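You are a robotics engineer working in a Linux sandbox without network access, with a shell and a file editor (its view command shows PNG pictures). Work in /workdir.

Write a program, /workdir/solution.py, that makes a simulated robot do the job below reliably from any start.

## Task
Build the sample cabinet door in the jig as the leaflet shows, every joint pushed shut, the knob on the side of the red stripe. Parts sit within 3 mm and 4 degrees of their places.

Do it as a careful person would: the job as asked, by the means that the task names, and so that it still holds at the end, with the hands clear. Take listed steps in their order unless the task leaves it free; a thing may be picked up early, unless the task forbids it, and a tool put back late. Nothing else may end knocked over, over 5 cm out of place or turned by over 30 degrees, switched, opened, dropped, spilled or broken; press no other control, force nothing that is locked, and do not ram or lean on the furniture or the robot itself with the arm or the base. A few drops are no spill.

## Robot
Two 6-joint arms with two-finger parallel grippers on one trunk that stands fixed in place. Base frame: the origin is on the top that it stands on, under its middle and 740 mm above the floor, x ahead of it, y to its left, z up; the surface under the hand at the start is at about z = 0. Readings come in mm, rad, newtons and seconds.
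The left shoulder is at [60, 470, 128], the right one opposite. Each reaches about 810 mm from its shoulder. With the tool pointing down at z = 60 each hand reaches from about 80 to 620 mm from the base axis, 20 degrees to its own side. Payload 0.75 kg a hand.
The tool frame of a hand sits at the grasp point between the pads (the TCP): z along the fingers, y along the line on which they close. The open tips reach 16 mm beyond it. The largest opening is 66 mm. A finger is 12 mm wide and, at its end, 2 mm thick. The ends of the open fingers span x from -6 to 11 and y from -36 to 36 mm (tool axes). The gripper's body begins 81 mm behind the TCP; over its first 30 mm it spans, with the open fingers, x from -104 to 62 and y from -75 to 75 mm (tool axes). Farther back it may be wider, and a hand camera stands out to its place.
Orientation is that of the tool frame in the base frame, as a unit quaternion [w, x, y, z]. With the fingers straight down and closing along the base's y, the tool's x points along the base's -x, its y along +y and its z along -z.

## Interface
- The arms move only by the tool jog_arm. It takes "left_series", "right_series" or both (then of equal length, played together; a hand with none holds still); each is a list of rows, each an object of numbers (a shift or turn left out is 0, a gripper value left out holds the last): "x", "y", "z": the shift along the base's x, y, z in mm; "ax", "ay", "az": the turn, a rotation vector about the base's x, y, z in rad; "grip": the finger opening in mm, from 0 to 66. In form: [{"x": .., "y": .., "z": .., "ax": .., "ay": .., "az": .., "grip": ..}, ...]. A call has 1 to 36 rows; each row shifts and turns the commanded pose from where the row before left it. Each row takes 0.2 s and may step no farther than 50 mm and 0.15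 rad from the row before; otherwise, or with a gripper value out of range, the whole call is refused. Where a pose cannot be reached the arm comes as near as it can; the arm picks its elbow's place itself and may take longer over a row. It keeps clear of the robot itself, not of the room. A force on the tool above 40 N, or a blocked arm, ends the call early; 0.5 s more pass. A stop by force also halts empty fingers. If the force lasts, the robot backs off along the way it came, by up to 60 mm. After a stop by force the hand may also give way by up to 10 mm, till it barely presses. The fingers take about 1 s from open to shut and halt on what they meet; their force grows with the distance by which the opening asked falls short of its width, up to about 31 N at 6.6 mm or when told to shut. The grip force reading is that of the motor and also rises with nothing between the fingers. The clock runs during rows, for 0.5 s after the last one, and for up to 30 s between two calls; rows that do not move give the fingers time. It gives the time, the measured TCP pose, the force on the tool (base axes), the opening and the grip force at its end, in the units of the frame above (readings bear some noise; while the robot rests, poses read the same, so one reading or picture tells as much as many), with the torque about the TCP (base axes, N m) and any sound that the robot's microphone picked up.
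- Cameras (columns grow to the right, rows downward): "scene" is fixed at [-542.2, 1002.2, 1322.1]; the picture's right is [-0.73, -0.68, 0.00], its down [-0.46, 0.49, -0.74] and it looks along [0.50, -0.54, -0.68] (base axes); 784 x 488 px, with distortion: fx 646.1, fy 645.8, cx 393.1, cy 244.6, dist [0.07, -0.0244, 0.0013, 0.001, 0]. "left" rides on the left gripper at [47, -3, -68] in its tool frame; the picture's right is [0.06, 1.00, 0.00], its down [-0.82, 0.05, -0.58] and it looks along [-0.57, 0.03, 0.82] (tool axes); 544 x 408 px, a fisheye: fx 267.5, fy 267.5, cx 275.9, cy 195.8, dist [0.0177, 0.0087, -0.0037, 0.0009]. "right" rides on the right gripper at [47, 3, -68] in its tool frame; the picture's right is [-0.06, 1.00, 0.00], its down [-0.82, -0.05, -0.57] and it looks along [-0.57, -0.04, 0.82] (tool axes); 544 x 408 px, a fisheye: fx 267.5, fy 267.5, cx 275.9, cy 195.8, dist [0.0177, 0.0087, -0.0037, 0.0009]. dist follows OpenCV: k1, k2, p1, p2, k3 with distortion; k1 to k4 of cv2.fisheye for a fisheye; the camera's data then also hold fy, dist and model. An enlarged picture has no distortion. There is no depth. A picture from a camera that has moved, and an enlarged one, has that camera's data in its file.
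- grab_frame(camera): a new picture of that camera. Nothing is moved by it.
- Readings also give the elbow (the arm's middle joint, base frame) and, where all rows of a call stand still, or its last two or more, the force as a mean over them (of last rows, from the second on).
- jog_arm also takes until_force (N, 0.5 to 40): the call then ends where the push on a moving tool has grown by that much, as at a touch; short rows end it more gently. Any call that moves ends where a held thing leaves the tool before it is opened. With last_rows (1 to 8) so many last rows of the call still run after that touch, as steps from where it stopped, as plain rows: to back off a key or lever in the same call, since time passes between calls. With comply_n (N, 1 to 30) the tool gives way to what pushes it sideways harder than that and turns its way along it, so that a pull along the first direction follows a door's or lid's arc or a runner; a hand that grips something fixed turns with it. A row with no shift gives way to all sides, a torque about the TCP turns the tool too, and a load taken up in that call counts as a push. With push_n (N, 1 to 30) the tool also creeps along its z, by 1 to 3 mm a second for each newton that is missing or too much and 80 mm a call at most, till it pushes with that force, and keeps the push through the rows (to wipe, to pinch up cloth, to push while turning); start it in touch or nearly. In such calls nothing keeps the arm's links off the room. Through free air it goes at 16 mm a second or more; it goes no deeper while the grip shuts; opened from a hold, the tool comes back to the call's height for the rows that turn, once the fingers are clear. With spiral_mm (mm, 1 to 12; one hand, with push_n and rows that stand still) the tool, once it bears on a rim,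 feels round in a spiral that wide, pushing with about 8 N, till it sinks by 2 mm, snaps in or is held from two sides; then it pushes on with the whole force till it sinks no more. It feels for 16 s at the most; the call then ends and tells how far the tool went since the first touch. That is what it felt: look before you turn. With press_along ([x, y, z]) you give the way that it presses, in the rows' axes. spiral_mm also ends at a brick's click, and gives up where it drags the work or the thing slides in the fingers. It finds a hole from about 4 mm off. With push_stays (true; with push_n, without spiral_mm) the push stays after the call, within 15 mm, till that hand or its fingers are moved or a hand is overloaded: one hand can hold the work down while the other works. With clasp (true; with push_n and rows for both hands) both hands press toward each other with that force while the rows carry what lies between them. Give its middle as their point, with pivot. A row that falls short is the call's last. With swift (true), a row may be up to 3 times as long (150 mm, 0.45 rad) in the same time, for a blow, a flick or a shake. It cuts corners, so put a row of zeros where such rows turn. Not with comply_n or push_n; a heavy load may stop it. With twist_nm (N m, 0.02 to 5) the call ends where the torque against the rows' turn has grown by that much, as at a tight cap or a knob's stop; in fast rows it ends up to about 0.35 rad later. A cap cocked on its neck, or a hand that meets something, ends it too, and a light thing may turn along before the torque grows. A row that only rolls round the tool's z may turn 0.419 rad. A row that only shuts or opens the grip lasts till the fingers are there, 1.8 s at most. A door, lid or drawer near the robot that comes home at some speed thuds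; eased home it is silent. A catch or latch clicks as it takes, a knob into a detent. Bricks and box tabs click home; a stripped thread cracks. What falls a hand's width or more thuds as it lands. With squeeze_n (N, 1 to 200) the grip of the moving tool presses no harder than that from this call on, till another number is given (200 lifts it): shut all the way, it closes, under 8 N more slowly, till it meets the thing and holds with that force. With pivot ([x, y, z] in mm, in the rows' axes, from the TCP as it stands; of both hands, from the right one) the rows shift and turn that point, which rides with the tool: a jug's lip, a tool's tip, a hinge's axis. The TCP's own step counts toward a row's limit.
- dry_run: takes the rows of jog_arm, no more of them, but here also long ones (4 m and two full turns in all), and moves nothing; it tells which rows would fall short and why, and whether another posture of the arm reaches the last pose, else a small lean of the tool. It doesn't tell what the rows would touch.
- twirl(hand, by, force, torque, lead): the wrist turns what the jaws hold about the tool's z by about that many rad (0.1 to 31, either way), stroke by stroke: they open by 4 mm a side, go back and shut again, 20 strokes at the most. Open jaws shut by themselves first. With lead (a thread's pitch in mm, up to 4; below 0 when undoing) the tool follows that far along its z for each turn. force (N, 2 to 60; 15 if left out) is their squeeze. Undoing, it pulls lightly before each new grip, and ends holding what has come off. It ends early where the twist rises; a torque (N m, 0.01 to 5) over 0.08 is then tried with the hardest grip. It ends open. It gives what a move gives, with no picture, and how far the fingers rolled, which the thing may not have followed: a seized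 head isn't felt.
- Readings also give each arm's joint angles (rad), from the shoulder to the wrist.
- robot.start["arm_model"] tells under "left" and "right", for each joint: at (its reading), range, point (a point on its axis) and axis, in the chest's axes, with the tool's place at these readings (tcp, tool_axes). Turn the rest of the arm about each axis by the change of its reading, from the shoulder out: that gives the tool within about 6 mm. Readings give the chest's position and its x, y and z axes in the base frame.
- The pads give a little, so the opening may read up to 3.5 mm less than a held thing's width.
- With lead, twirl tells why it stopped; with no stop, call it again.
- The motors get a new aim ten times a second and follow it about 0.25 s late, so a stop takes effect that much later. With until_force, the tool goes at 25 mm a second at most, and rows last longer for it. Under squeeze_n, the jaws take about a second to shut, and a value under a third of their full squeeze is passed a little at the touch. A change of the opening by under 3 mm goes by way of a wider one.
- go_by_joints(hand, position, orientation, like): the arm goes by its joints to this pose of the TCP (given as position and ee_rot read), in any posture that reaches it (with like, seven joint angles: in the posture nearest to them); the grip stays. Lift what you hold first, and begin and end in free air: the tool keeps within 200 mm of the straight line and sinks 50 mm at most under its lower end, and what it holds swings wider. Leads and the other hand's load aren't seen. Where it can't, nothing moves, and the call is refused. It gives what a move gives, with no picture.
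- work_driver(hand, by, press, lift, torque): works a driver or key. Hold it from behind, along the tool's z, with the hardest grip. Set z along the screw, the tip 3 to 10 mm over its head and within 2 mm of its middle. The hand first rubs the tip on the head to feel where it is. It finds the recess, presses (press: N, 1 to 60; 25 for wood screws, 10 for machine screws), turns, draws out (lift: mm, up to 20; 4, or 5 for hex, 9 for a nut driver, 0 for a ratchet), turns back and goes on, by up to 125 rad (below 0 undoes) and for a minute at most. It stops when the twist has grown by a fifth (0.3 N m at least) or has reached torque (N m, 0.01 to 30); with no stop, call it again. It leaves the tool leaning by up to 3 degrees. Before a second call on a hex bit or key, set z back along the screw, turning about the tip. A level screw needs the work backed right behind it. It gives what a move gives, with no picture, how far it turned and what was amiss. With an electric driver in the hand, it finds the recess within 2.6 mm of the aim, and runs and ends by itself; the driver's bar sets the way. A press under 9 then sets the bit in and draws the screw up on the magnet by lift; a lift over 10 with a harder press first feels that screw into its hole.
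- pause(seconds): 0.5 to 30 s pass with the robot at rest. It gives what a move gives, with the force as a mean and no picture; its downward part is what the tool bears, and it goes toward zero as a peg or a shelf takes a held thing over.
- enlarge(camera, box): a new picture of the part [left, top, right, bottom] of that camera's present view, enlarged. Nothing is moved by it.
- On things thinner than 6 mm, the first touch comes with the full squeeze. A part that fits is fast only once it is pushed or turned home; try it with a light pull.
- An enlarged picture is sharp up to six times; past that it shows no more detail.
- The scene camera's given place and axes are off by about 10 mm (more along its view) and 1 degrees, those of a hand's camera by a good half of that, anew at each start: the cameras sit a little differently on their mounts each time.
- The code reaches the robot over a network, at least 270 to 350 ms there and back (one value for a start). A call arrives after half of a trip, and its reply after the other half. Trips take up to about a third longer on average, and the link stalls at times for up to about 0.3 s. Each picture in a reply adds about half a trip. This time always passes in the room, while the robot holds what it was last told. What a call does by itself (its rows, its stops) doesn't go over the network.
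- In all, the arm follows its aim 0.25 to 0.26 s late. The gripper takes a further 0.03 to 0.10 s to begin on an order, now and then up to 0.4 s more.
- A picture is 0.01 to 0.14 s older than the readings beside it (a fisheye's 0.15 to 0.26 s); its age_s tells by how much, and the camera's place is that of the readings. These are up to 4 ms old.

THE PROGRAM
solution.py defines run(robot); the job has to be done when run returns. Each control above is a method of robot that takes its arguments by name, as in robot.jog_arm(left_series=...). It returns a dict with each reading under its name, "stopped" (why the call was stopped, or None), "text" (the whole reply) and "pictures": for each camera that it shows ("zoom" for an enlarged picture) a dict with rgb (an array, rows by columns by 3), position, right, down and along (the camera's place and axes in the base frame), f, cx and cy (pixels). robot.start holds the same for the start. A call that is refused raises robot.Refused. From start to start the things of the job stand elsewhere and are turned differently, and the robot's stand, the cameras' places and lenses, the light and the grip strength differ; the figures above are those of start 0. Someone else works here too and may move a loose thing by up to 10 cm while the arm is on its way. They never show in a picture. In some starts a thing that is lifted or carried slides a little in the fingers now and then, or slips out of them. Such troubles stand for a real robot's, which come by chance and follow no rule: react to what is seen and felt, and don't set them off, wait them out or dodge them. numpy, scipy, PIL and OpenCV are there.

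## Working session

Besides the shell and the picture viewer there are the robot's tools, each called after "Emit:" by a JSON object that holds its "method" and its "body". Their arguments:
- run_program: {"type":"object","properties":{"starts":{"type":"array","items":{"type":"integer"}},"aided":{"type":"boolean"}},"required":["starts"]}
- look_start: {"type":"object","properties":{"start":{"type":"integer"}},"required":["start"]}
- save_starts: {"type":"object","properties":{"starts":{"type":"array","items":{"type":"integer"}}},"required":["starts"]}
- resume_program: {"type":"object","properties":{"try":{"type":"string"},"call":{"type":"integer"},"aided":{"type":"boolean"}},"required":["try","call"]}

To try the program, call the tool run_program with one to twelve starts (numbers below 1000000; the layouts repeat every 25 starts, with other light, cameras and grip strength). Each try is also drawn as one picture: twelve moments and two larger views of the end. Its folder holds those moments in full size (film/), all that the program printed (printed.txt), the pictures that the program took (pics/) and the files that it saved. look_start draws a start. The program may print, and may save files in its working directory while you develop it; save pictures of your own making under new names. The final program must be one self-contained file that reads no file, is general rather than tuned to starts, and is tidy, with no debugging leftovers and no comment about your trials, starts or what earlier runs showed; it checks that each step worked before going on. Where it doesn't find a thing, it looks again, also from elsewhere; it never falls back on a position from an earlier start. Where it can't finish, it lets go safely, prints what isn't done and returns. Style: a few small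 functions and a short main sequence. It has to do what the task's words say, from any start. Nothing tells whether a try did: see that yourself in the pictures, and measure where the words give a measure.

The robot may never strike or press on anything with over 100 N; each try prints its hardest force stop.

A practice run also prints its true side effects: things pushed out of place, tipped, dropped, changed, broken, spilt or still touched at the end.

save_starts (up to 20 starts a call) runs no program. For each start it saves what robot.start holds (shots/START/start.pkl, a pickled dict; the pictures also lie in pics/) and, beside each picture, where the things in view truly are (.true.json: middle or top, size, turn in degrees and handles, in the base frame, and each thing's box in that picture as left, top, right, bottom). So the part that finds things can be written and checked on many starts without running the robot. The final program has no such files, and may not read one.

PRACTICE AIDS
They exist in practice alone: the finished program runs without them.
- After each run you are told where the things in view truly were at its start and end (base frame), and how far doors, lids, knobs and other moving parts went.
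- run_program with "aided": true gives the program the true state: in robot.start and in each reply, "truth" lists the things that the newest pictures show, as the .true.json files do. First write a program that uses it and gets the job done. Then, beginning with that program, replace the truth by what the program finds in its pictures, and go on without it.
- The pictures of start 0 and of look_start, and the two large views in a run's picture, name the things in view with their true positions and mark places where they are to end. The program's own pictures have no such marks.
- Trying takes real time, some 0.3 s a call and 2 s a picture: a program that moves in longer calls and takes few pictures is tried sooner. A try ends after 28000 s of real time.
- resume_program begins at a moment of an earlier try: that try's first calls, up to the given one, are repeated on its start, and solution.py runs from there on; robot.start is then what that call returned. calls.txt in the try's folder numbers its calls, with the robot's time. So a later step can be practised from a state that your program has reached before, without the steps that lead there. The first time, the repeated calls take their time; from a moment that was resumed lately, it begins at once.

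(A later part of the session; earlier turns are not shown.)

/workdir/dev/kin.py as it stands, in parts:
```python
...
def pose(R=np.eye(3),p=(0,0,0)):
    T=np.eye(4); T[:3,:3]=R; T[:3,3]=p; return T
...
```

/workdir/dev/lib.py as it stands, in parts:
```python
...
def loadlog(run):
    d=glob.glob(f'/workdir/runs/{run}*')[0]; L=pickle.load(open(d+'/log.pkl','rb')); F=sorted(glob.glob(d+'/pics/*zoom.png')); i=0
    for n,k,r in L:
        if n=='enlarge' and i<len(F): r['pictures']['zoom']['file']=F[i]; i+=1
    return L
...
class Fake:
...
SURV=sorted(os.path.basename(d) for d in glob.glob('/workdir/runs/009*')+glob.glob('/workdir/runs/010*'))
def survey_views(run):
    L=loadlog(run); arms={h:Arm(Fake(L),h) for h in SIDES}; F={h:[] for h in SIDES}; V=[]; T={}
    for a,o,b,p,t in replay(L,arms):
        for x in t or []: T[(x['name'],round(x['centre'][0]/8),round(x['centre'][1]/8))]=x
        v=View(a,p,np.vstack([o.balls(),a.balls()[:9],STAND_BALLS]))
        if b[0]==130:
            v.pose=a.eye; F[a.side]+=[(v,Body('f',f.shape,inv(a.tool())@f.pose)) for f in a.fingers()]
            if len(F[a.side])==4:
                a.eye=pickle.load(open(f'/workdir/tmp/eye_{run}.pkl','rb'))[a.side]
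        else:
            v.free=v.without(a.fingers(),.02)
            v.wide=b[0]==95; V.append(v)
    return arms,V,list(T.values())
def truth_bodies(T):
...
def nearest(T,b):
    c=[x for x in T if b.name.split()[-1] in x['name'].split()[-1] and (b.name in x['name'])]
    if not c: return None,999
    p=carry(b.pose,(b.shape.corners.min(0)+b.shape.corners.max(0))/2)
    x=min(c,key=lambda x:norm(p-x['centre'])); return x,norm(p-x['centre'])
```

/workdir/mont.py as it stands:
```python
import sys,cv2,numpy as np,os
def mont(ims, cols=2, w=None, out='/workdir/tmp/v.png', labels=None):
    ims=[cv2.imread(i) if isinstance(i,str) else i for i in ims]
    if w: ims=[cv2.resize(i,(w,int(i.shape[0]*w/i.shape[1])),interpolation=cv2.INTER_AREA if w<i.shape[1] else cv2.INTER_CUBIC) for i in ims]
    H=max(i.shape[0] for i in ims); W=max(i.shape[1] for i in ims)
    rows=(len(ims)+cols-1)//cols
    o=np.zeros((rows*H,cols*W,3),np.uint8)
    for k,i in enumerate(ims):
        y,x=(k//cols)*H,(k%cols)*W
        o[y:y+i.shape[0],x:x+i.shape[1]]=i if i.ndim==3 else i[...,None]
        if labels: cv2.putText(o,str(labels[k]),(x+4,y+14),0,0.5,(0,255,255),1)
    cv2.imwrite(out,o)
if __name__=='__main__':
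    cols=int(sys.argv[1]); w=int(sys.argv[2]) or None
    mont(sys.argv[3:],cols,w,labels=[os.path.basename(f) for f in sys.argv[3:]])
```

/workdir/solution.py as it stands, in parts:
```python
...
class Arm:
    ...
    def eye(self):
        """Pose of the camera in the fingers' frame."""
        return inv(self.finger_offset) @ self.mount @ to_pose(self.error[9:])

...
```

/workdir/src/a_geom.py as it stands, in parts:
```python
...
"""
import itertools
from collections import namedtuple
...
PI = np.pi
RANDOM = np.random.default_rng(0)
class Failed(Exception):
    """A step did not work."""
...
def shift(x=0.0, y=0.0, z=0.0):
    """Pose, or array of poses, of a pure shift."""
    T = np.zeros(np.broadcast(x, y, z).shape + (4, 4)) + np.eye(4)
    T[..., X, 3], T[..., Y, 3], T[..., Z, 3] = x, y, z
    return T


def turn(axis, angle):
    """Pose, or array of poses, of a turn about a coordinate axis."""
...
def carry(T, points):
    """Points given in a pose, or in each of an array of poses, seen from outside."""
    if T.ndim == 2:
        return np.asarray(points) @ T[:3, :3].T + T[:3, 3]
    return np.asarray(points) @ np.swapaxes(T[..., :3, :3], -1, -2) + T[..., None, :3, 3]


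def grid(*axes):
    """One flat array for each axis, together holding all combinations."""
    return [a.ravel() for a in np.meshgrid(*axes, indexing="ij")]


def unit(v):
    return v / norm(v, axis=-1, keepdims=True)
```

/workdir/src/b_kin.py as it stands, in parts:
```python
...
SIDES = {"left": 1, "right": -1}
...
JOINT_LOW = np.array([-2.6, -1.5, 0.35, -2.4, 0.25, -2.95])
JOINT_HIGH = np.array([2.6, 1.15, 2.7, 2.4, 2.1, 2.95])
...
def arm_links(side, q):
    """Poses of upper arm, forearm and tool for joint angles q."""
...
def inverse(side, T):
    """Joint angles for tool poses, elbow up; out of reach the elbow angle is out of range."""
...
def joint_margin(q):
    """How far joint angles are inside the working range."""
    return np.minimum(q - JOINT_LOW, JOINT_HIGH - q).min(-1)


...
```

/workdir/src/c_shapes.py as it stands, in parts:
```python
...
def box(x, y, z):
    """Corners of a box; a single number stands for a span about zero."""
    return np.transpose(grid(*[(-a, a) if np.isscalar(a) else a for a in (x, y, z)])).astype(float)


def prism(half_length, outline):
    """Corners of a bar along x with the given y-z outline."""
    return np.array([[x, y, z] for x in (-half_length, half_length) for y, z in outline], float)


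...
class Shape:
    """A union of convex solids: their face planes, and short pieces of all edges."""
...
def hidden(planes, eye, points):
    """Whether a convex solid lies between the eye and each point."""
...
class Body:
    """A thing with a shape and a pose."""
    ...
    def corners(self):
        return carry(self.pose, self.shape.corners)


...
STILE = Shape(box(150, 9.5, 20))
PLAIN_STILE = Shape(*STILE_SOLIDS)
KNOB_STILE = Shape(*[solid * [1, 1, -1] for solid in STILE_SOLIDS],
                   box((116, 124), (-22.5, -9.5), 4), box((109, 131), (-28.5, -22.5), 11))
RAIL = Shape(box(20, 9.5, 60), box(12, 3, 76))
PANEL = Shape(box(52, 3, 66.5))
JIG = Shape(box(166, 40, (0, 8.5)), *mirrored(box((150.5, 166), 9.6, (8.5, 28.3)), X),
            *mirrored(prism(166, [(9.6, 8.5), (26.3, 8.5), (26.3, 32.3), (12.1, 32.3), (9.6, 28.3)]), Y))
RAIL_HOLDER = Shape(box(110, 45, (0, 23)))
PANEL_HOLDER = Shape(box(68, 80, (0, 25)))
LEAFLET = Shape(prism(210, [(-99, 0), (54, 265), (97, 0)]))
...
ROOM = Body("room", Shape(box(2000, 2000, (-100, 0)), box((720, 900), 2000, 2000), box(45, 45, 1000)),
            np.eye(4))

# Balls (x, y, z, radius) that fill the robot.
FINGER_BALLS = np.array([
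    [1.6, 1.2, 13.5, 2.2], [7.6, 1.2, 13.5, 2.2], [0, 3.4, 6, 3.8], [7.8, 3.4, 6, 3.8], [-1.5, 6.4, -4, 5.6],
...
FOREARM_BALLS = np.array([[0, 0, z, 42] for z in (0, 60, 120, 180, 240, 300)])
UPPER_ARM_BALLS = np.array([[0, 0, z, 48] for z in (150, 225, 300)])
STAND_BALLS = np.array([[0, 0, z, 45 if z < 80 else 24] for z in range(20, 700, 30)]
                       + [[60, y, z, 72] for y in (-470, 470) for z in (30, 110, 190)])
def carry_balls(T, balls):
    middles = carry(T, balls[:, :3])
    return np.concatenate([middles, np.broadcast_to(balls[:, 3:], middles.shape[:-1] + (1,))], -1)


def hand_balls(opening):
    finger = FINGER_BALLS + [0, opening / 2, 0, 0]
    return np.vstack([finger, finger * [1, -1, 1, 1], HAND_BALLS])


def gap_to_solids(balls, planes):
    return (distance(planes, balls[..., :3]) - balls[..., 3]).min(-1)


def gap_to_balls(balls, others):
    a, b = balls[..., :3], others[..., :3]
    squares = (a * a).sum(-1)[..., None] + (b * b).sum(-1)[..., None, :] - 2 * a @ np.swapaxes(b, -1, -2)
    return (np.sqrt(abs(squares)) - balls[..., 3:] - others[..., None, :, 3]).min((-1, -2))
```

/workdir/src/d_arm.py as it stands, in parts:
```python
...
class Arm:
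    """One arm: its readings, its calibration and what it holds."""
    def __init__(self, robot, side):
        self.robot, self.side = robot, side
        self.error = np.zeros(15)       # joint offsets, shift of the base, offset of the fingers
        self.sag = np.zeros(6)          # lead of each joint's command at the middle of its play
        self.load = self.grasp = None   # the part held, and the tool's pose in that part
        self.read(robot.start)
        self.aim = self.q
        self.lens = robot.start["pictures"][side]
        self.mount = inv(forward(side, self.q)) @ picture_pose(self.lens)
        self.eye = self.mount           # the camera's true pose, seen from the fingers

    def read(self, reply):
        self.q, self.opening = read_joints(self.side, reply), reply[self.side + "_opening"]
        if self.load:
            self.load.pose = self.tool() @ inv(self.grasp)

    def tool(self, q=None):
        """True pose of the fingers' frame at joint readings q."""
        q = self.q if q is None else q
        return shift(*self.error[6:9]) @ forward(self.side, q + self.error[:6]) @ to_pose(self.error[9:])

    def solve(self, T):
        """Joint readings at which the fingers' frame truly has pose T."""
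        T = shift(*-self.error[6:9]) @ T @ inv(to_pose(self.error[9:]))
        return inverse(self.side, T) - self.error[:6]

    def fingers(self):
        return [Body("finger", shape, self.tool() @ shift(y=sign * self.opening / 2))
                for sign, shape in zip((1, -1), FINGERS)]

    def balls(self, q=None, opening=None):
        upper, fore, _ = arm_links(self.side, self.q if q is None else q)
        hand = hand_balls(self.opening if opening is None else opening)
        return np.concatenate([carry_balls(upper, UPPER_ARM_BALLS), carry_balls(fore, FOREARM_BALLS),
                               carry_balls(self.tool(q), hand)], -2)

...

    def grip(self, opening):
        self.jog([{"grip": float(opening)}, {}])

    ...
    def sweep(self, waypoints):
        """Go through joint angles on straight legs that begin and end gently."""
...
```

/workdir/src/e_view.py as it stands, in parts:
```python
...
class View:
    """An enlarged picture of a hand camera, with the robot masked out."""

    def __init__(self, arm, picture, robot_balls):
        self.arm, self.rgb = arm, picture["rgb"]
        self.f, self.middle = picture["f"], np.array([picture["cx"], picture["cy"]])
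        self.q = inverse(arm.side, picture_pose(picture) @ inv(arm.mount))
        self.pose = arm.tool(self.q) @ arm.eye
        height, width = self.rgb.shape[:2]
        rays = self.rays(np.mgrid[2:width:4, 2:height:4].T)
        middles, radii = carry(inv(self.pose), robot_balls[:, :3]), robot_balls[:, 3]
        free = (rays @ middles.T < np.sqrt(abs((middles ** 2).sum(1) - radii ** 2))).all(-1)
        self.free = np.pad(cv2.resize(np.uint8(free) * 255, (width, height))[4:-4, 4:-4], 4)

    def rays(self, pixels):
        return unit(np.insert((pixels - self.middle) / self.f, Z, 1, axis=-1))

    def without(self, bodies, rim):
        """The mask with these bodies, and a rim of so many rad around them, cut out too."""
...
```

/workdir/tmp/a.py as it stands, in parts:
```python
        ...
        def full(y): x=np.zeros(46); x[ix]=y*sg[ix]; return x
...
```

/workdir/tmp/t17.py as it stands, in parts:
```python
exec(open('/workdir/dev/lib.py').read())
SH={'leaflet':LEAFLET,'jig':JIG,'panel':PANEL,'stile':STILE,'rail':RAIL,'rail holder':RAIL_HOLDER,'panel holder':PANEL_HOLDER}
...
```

```bash
cd /workdir
python3 - <<'EOF'
s=open('/workdir/src/c_shapes.py').read()
s=s.replace('''
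# Balls (x, y, z, radius)''','''UNSEEN = Shape(box((130, 720), (-2000, 0), (0, 140)), box((-100, 130), (-2000, 0), (0, 60)),
               carry(turn(Z, -PI / 2), prism(1000, [(450, 0), (600, 290), (720, 290), (720, 0)])) - [0, 1000, 0])

# Balls (x, y, z, radius)''')
open('/workdir/src/c_shapes.py','w').write(s)
s=open('/workdir/src/d_arm.py').read()
s=s.replace('''        self.robot, self.side = robot, side
''','''        self.robot, self.side, self.other = robot, side, None
''')
a=s.index('    def balls(self'); b=s.index('    def grip(')
s=s[:a]+'''    def links(self, q):
        upper, fore, _ = arm_links(self.side, q)
        return np.concatenate([carry_balls(upper, UPPER_ARM_BALLS), carry_balls(fore, FOREARM_BALLS)], -2)

    def balls(self, q=None, opening=None):
        """Balls that fill the arm and its hand."""
        q, hand = self.q if q is None else q, hand_balls(self.opening if opening is None else opening)
        return np.concatenate([self.links(q), carry_balls(self.tool(q), hand)], -2)

    def load_balls(self, q):
        return carry_balls(self.tool(q) @ inv(self.grasp), self.load.shape.balls)

    def hold(self, part):
        """From now on the part rides with the tool, as it stands now."""
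        self.load, self.grasp = part, inv(part.pose) @ self.tool()

    def jog(self, rows, **options):
        reply = self.robot.jog_arm(**{self.side + "_series": rows}, **options)
        self.other.read(reply)
        self.read(reply)
        return reply

'''+s[b:]
open('/workdir/src/d_arm.py','w').write(s)
s=open('/workdir/src/e_view.py').read()
s=s.replace('''    def __init__(self, arm, picture, robot_balls):
        self.arm, self.rgb = arm, picture["rgb"]''','''    def __init__(self, arm, picture):
        self.arm, self.rgb = arm, picture["rgb"]''')
s=s.replace('''        middles, radii = carry(inv(self.pose), robot_balls[:, :3]), robot_balls[:, 3]
''','''        balls = np.vstack([arm.links(arm.q)[:-2], arm.other.balls(), STAND_BALLS])
        middles, radii = carry(inv(self.pose), balls[:, :3]), balls[:, 3]
''')
s=s.replace('''[4:-4, 4:-4], 4)
''','''[4:-4, 4:-4], 4)
        self.bare = self.free
        self.free = self.without(arm.fingers() + arm.other.fingers(), 0.015)
''')
open('/workdir/src/e_view.py','w').write(s)
s=open('/workdir/dev/lib.py').read()
s=s.replace("F={h:[] for h in SIDES};","F={h:[] for h in SIDES}; arms['left'].other=arms['right']; arms['right'].other=arms['left'];").replace("View(a,p,np.vstack([o.balls(),a.balls()[:9],STAND_BALLS]))","View(a,p)").replace("            v.free=v.without(a.fingers(),.02)\n","")
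open('/workdir/dev/lib.py','w').write(s)
EOF
cat > src/h_cell.py <<'EOF'


# ---------------------------------------------------------------- moving and looking

HOME = {"left": np.array([-0.3, -0.6, 1.7, 0, 1.5, 0]), "right": np.array([0.3, -0.6, 1.7, 0, 1.5, 0])}
OPEN = 66
UP = np.array([0.0, 0.0, 1.0])
ABOVE_FINGERS = turn(X, -0.36)


def bearing(azimuth, elevation):
    return (turn(Z, azimuth) @ turn(Y, -elevation))[..., :3, X]


def lens_pixels(lens, local):
    """Where points in a hand camera's axes lie in its whole picture."""
    aside = norm(local[..., :2], axis=-1, keepdims=True) + 1e-9
    return [lens["cx"], lens["cy"]] + lens["f"] * np.arctan2(aside, local[..., 2:]) * local[..., :2] / aside


def blocked(balls, eye, points):
    """Whether a ball lies between the eye and each point."""
    ways, middles = points - eye, balls[:, :3] - eye
    shares = np.clip(ways @ middles.T / (ways * ways).sum(1, keepdims=True), 0, 1)
    return (norm(shares[..., None] * ways[:, None] - middles, axis=2) < balls[:, 3]).any(1)


class Cell:
    """The two arms, and what is known to stand on the table."""

    def __init__(self, robot):
        self.robot = robot
        self.arms = left, right = [Arm(robot, side) for side in SIDES]
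        left.other, right.other = right, left
        self.unseen = Body("unseen", UNSEEN, shift(y=800))
        self.bodies = []

    def gaps(self, arm, q, opening=None, ignored=()):
        """Least gap between an arm, with its load, and all else, for each row of joint angles."""
        planes = np.vstack([b.planes for b in [ROOM, self.unseen] + self.bodies
                            if b is not arm.load and b not in ignored])
        other, gaps = arm.other.balls(), []
        for some in np.array_split(q, 1 + len(q) // 60):
            balls, own = arm.balls(some, opening), np.inf
            if arm.load and arm.load not in ignored:
                load = arm.load_balls(some)
                balls, own = np.concatenate([balls, load], 1), gap_to_balls(load, arm.links(some))
            gaps.append(np.minimum.reduce(np.broadcast_arrays(
                own, gap_to_solids(balls, planes), gap_to_balls(balls, other),
                gap_to_balls(balls[:, len(UPPER_ARM_BALLS):], STAND_BALLS))))
        return np.concatenate(gaps)

    def route(self, arm, goal):
        """Waypoints of a free way to joint angles `goal`, or None."""
        ends = np.array([arm.q, goal])
        at_start, at_goal = self.gaps(arm, ends)
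        for stray in np.linspace(0, 1, 250):
            vias = np.clip(ends + stray * RANDOM.normal([0, -0.6, 0, 0, 0, 0], 0.8, (2, 6)), JOINT_LOW, JOINT_HIGH)
            way = [arm.q, *vias[:2 * (stray > 0)], goal]
            path = np.vstack([np.linspace(a, b, 2 + int(abs(b - a).max() / 0.05)) for a, b in zip(way, way[1:])])
            need = np.minimum(30, np.minimum(at_start - 2 + 40 * abs(path - arm.q).max(1),
                                             at_goal - 2 + 40 * abs(path - goal).max(1)))
            if all((self.gaps(arm, path[k::4]) > need[k::4]).all() for k in (1, 3, 0, 2) if k < len(path)):
                return way[1:]
        return None

    def go(self, arm, goal):
        """Take an arm to joint angles, round whatever is in the way."""
        way = self.route(arm, goal)
        if way is None:
            raise Failed("no free way for the %s arm" % arm.side)
        stopped = arm.sweep(way)
        if stopped:
            raise Failed("the %s arm was stopped on its way: %s" % (arm.side, stopped))

    def home(self, arm):
        if abs(arm.q - HOME[arm.side]).max() > 0.1:
            self.go(arm, HOME[arm.side])

    def picture(self, arm, box):
        return View(arm, self.robot.enlarge(camera=arm.side, box=[int(b) for b in box])["pictures"]["zoom"])

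    def snap(self, arm, points, rim=14):
        """A picture, from where the arm stands, enlarged to these points."""
        size = np.array(arm.lens["rgb"].shape[1::-1])
        pixels = np.clip(lens_pixels(arm.lens, carry(inv(arm.tool() @ arm.eye), points)), 0, size)
        side = np.clip(np.ptp(pixels, axis=0).max() + 2 * rim, 96, size.min()) // 1
        corner = np.clip((pixels.min(0) + pixels.max(0) - side) / 2, 0, size - side) // 1
        return self.picture(arm, np.r_[corner, corner + side])

    def viewpoints(self, arm, points, way, distance, roll=None):
        """Joint angles from which the arm's camera sees the points, best first, and their costs.

        `way` is the direction, from the points, in which the camera had best stand.
        """
        azimuth, elevation, reach = grid(np.arange(0, 2 * PI, PI / 12), np.radians([12, 24, 36, 48, 60, 72, 84]),
                                         distance * np.array([0.8, 1, 1.3]))
        places = shift(*points.mean(0)) @ turn(Z, azimuth) @ turn(Y, PI / 2 - elevation) @ shift(z=reach)
        solids = np.vstack([b.planes for b in [ROOM] + self.bodies])
        others = np.vstack([arm.other.balls(), STAND_BALLS])
        covered = np.array([hidden(solids, eye, points) | blocked(others, eye, points) for eye in places[:, :3, 3]])
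        cameras = places[:, None] @ turn(X, PI) @ turn(Z, np.arange(0, 2 * PI, PI / 8)) @ ABOVE_FINGERS
        q = arm.solve(cameras @ inv(arm.eye))
        place, spin = np.nonzero(joint_margin(q) > 0.05)
        q, local = q[place, spin], carry(inv(cameras[place, spin]), points)
        column, row = np.moveaxis(lens_pixels(arm.lens, local), -1, 0)
        missed = covered[place] | (row < 8) | (row > 400) | (abs(column - 272) > np.where(row < 150, 200, row / 3))
        cost = (np.arccos(np.clip(bearing(azimuth, elevation) @ unit(way), -1, 1)) + abs(reach / distance - 1))[place]
        cost += 3 * missed.mean(1) + (0.04 * abs(q - arm.q).sum(1) if roll is None else 0.2 * abs(q[:, 5] - roll))
        for some in np.array_split(np.argsort(cost), 1 + len(cost) // 100):
            for k in some[self.gaps(arm, q[some]) > 28]:
                yield q[k], cost[k]

    def face(self, arms, points, way, distance, roll=None):
        """Bring the camera of the best suited of these arms to see the points. Returns that arm."""
        offers = [(cost, q, arm) for arm in arms
                  for q, cost in itertools.islice(self.viewpoints(arm, points, way, distance, roll), 4)]
        for _, q, arm in sorted(offers, key=lambda offer: offer[0]):
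            if self.route(arm, q) is not None:
                self.go(arm, q)
                return arm
        raise Failed("no place to look from")

    def look(self, points, way, distance):
        """A picture of the points, by a free hand."""
        return self.snap(self.face([arm for arm in self.arms if not arm.load], points, way, distance), points)
EOF
cat > src/j_plan.py <<'EOF'


# ---------------------------------------------------------------- choosing grips

CONTACT = np.array([4.6, 0, 9])     # middle of the pads' touch, in the tool's frame
SPARE = 14                          # how much wider than a part the fingers open round it
BACK = shift(z=-75)                 # from a grip back to where its approach begins
NEVER = 1000.0
ACROSS = {X: turn(Z, PI / 2), Y: np.eye(4), Z: turn(X, PI / 2)}
# For each shape: the part's axis along which the fingers close, the width, and the spots to grip.
STILE_GRIPS = [(Y, 19, box([-50, -25, 0, 25, 50], [0], [-6, 6])), (Z, 40, box([-40, 0, 40], [0], [0]))]
GRIPS = {
    PLAIN_STILE: STILE_GRIPS, KNOB_STILE: STILE_GRIPS,
    RAIL: [(Y, 19, box([0], [0], [-46, -15, 15, 46])), (X, 40, box([0], [0], [-44, -22, 0, 22, 44]))],
    PANEL: [(Y, 6, box([-30, 0, 30], [0], [-48, 0, 48]))]}


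@functools.cache
def catalogue(shape):
    """The tool's poses in a part, and the widths, of all grips that leave the part room in the hand."""
    poses, widths = [], []
    for axis, width, spots in GRIPS[shape]:
        spot, angle, roll = grid(range(len(spots)), np.arange(0, 2 * PI, PI / 12), (0, PI))
        G = shift(*spots[spot].T) @ ACROSS[axis] @ turn(Y, angle) @ turn(Z, roll) @ shift(*-CONTACT)
        G = G[gap_to_solids(carry_balls(G, hand_balls(width + SPARE)), shape.planes) > 5]
        poses, widths = poses + list(G), widths + [width] * len(G)
    return np.array(poses), np.array(widths)


def lever(grasps):
    """Where grips touch a part, seen from its middle."""
    return carry(grasps, CONTACT[None])[..., 0, :]


@functools.cache
def meeting_poses(count):
    """Poses in the air between the arms in which a part might change hands."""
    poses = shift(*RANDOM.uniform([200, -110, 280], [400, 110, 430], (count, 3)).T)
    poses[:, :3, :3] = Rotation.from_quat(RANDOM.normal(size=(count, 4))).as_matrix()
    return poses


def exchange_costs(side, held, offered):
    """Cost of passing a part from each grip `held` on this side to each grip `offered` to the other hand."""
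    reach, hands = [], []
    for hand, (grasps, widths) in zip(sorted(SIDES, key=lambda s: s != side), (held, offered)):
        reach.append(np.float32([joint_margin(inverse(hand, meeting_poses(700) @ G)) > 0.25 for G in grasps]))
        hands.append(np.float32([carry_balls(G, hand_balls(w + SPARE)) for G, w in zip(grasps, widths)]))
    gaps = np.array([gap_to_balls(hands[1], balls) for balls in hands[0]])
    chances = reach[0] @ reach[1].T
    costs = 2 + np.maximum(0, 20 - gaps) / 8 + 3 / (chances + 1) + norm(lever(offered[0]), axis=1) / 100
    return np.where((gaps > 7) & (chances > 1), costs, NEVER)


@functools.cache
def exchange_table(shape):
    return exchange_costs("left", catalogue(shape), catalogue(shape))


def visit_costs(cell, arm, part, pose, lift, grasps, widths):
    """Cost of having the hand at each grip of a part at this pose, coming or going with or without it."""
    T = pose @ grasps
    q = arm.solve(np.array([T, T @ shift(z=-25), T @ BACK, shift(z=lift) @ T]))
    margin, costs = joint_margin(q).min(0), np.full(len(T), NEVER)
    for width in set(widths):
        k = np.flatnonzero((margin > 0.04) & (widths == width) & (T[:, Z, Z] < -0.45))
        if len(k):
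            openings = (width + SPARE, width + SPARE, OPEN, width)
            gap = np.min([cell.gaps(arm, a[k], opening, [part]) + slack
                          for a, opening, slack in zip(q, openings, (0, -2, -12, -12))], 0)
            costs[k] = np.where(gap > 0.5, 3 / (np.maximum(gap, 0) + 1) + 0.06 / margin[k], NEVER)
    return costs


def pick_costs(cell, arm, part):
    grasps, widths = catalogue(part.shape)
    upright = -(part.pose @ grasps)[:, Z, Z]
    sideways = norm(np.cross(lever(grasps), part.pose[Z, :3]), axis=1)
    return visit_costs(cell, arm, part, part.pose, LIFT, grasps, widths) + 2 * (1 - upright) + sideways / 50


def place_costs(cell, arm, part, joint, grasps, widths):
    """Cost of putting a part into its joint with each grip."""
    upright = -(joint.pose @ grasps)[:, Z, Z]
    sideways = norm(np.cross(lever(grasps), joint.pose[Z, :3]), axis=1)
    return (visit_costs(cell, arm, part, joint.pose @ shift(z=joint.let_go), joint.entry + HOVER, grasps, widths)
            + 6 * (1 - upright) + sideways / 12)


def costs_to_go(cell, part, joints):
    """For each arm and grip, the least cost of getting the part into one of the joints from there."""
    left, right = cell.arms
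    final = {arm: np.min([place_costs(cell, arm, part, joint, *catalogue(part.shape)) for joint in joints], 0)
             for arm in cell.arms}
    table, costs = {left: exchange_table(part.shape), right: exchange_table(part.shape).T}, final
    for _ in range(2):
        costs = {arm: np.minimum(final[arm], (table[arm] + costs[arm.other]).min(1)) for arm in cell.arms}
    return costs


# A place for a part: its pose there, the heights above that at which it first meets the others and at
# which it may be let go.
Joint = namedtuple("Joint", "pose entry let_go")
LIFT, HOVER = 70, 30
EOF
sed -i 's/^import itertools$/import functools\nimport itertools/' src/a_geom.py
cat > tmp/t18.py <<'EOF'
exec(open('/workdir/dev/lib.py').read())
SH={'leaflet':LEAFLET,'jig':JIG,'panel':PANEL,'stile':STILE,'rail':RAIL,'rail holder':RAIL_HOLDER,'panel holder':PANEL_HOLDER}
for s in GRIPS:
    t=time.time(); print(len(catalogue(s)[0]),(exchange_table(s)<NEVER).mean(),time.time()-t)
def chain(c,part,J):
    G,W=catalogue(part.shape); togo=costs_to_go(c,part,J)
    tot={a:pick_costs(c,a,part)+togo[a] for a in c.arms}; a=min(c.arms,key=lambda a:tot[a].min()); i=tot[a].argmin()
    if tot[a][i]>=NEVER: return 'NONE(%s)'%('pick' if min(pick_costs(c,a,part).min() for a in c.arms)>=NEVER else 'place'),J[0]
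    o=f'{tot[a][i]:.0f}:{a.side[0]}{W[i]}'
    for n in range(3):
        f=[place_costs(c,a,part,j,G[i:i+1],W[i:i+1])[0] for j in J]
        if min(f)<=togo[a][i]+1e-6: j=J[np.argmin(f)]; return o+f'/{np.degrees(np.arccos(-(j.pose@G[i])[2,2])):.0f}',j
        tb=exchange_table(part.shape); tb=tb if a.side=='left' else tb.T
        a=a.other; i=(tb[i]+togo[a]).argmin(); o+=f'>{a.side[0]}{W[i]}'
    return o,J[0]
for run in SURV[int(sys.argv[1])::int(sys.argv[2])]:
    t=time.time(); L=loadlog(run); L[0][2]['pictures']; c=Cell(Fake(L)); T={}
    for n,k,r in L:
        for x in r.get('truth') or []: T[(x['name'],round(x['centre'][0]/8),round(x['centre'][1]/8))]=x
    T=list(T.values())
    for a in c.arms: a.q=HOME[a.side]
    K=[Body(n,SH[n],P) for n,P in pickle.load(open(f'tmp/found_{run}.pkl','rb'))]
    B=truth_bodies(T); jig=K[1]
    if jig.pose[0,1]<0: jig.pose=jig.pose@turn(Z,PI)
    jig.pose=shift(*jig.pose[:2,3])@turn(Z,-PI/2)
    rails=K[4:7]
    for b in rails:
        x,e=nearest(T,b); b.name=x['name']
        if b.pose[:2,0]@[np.cos(np.radians(x['yaw'])),np.sin(np.radians(x['yaw']))]<0: b.pose=b.pose@turn(Z,PI)
        b.pose=shift(z=max(0,-b.corners[:,2].min()))@b.pose
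    B=[b for b in B if not b.name.endswith('rail')]+rails; c.bodies=K[:2]+B; c.unseen.pose=shift(y=jig.pose[1,3]-470); o=[]
    F4=[np.eye(4),turn(X,PI),turn(Y,PI),turn(Z,PI)]; P=jig.pose; used=[]
    for name,poses,entry,lg in [('plain stile',[shift(z=28.5)@f for f in F4[::3]],24,8)]+[('end rail',[turn(Z,a)@shift(-130,0,108.5)@f for a in (0,PI) for f in F4[:2]],16,0)]*2+[('middle rail',[shift(0,0,108.5)@f for f in F4],16,0)]+[('door panel',[shift(x,0,107)@f for x in(-65,65) for f in F4],144,0)]*2+[('knob stile',[shift(z=188.5)],16,0)]:
        part=[b for b in B if b.name==name and b not in used][0]
        J=[Joint(P@p,entry,lg) for p in poses if all(norm((P@p)[:3,3]-u.pose[:3,3])>5 for u in used)]
        s,j=chain(c,part,J); o.append(s); part.pose=j.pose; used.append(part)
    print(run[-2:],round(P[1,3]),*o,round(time.time()-t))
EOF
(python3 tmp/t18.py 0 2 > tmp/o1 & python3 tmp/t18.py 1 2 > tmp/o2; wait; sort tmp/o1 tmp/o2 )
```

```text
208 0.5795118343195266 0.2548220157623291
208 0.5795118343195266 0.2784693241119385
237 0.3573857465861952 0.31158924102783203
237 0.3573857465861952 0.3369269371032715
244 0.3622010212308519 0.3329329490661621
244 0.3622010212308519 0.37897729873657227
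312 0.42965154503616043 0.46393418312072754
312 0.42965154503616043 0.48870277404785156
50 131 1:l19/0 4:l40>r19/15 5:l40/60 4:l40/60 3:r6>l6/15 3:r6>l6/15 NONE(pick) 1
51 -19 1:r19/0 3:r40>l40/0 NONE(pick) 3:l40>r19/0 1:r6/15 3:r6>l6/15 1:r19/15 1
52 -23 1:r19/0 4:l40>r19/0 4:l40/45 4:r40>l19/15 1:r6/15 3:r6>l6/15 7:r19>l19>r19/15 1
53 -24 1:r19/0 3:l40>r19/0 4:l40>r19/30 NONE(pick) 1:r6/15 4:r6>l6/30 1:l19/15 1
54 -19 1:l19/0 4:l40>r19/0 4:l40>r19/30 4:l40>r19/0 1:r6/15 2:r6/30 1:r19/15 1
55 28 1:l19/0 3:l40>r19/0 4:r40>l19/0 4:l40/45 2:r6/30 3:r6>l6/15 NONE(pick) 1
56 129 1:l19/0 4:l40>r19/15 NONE(pick) 5:l40/60 3:r6>l6/15 3:r6>l6/15 1:l19/0 1
57 -69 1:r19/0 4:r40>l19/0 4:l40>r19/0 4:l40>r19/0 1:r6/15 2:r6/30 1:r19/15 1
58 -68 1:r19/0 3:r40>l19/0 4:l40>r19/0 4:l40>r19/0 1:r6/15 2:r6/30 2:r19/0 1
59 29 1:r19/0 4:l40>r19/0 6:l40>r19/45 4:l40>r19/15 2:r6/30 3:r6>l6/15 1:l19/15 1
60 30 1:l19/0 3:l19>r40/0 NONE(pick) 4:l40/45 2:r6/30 3:r6>l6/15 1:l19/15 1
61 32 2:r19/15 3:l40>r19/0 5:l40>r19/45 4:l40>r19/15 2:r6/30 3:r6>l6/15 1:l19/15 1
62 132 1:l19/0 4:l40>r19/15 6:l40>r19>l40/0 3:l40/45 2:l6/30 3:r6>l6/15 1:l19/0 1
63 -23 1:r19/0 3:r40>l19/0 3:l40>r19/0 4:l40>r19/0 1:r6/15 3:r6>l6/15 1:l19/15 1
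64 31 1:l19/0 4:l40>r19/0 5:l40/60 4:l40>r19/15 2:r6/30 3:r6>l6/15 7:l19>r19>l19/15 1
66 34 1:r19/0 3:l40>r19/0 5:r40>l40/0 4:l40>r19/15 2:r6/30 3:r6>l6/15 NONE(pick) 1
68 -71 1:r19/0 3:l40>r19/0 4:r40>l19/0 4:l40>r19/0 1:r6/15 2:r6/30 1:r19/0 1
69 -71 1:r19/0 4:l40>r19/0 4:l40>r19/15 4:l40>r19/0 1:r6/15 2:r6/30 1:r19/0 1
70 -76 1:r19/0 4:l40>r19/0 4:l40>r19/15 NONE(pick) 1:r6/15 2:r6/30 NONE(pick) 1
71 230 1:l19/0 4:l40>r19/30 4:r40>l19/0 5:l40/45 1:l6/15 2:l6/30 NONE(pick) 2
72 -20 1:r19/0 3:l40>r19/0 4:l40>r19/30 4:l40>r19/15 1:r6/15 2:r6/30 1:l19/15 1
73 -69 1:r19/0 3:l40>r19/0 3:l40/45 3:l40>r19/0 1:r6/15 2:r6/30 5:l19/30 1
74 -74 1:r19/0 4:l40>r19/0 3:l40>r19/15 4:l40>r19/0 1:r6/15 2:r6/30 6:r19>l19>r19/15 1
```

```bash
cd /workdir && cat >> dev/lib.py <<'EOF'
def sketch(bodies,hl=None,extra=(),title=''):
    im=np.full((720,1200,3),255,np.uint8); f=lambda p:np.int32(np.c_[650-p[:,1],680-p[:,0]])
    for b in sorted(bodies,key=lambda b:b.corners[:,2].max()):
        for s in b.shape.solids:
            h=cv2.convexHull(f(carry(b.pose,s))); cv2.fillConvexPoly(im,h,(150,150,255) if b is hl else (220,220,220)); cv2.polylines(im,[h],True,(0,0,0),1)
    for s in list(STAND_BALLS[[0,-1,-4]])+list(extra): cv2.circle(im,f(s[None])[0],int(s[3]),(255,0,0),1)
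    cv2.putText(im,title,(10,40),0,1.2,(0,0,0),2)
    return im
EOF
sed -e 's/^for s in GRIPS:/ims=[]\nfor s in []:/' -e 's/; o.append(s); part.pose=j.pose/; o.append(s); ims+=[sketch(c.bodies,part,title=run[-2:])[100:,150:1050]] if "NONE" in s else []; part.pose=j.pose/' -e 's/^for run in SURV.*/for run in [s for s in SURV if s[-2:] in sys.argv[1:]]:/' tmp/t18.py > tmp/t19.py; echo 'mont(ims,3,600)' >> tmp/t19.py; python3 tmp/t19.py 50 51 53 55 56 60 70 71 >/dev/null
```

```text
(no output)
```

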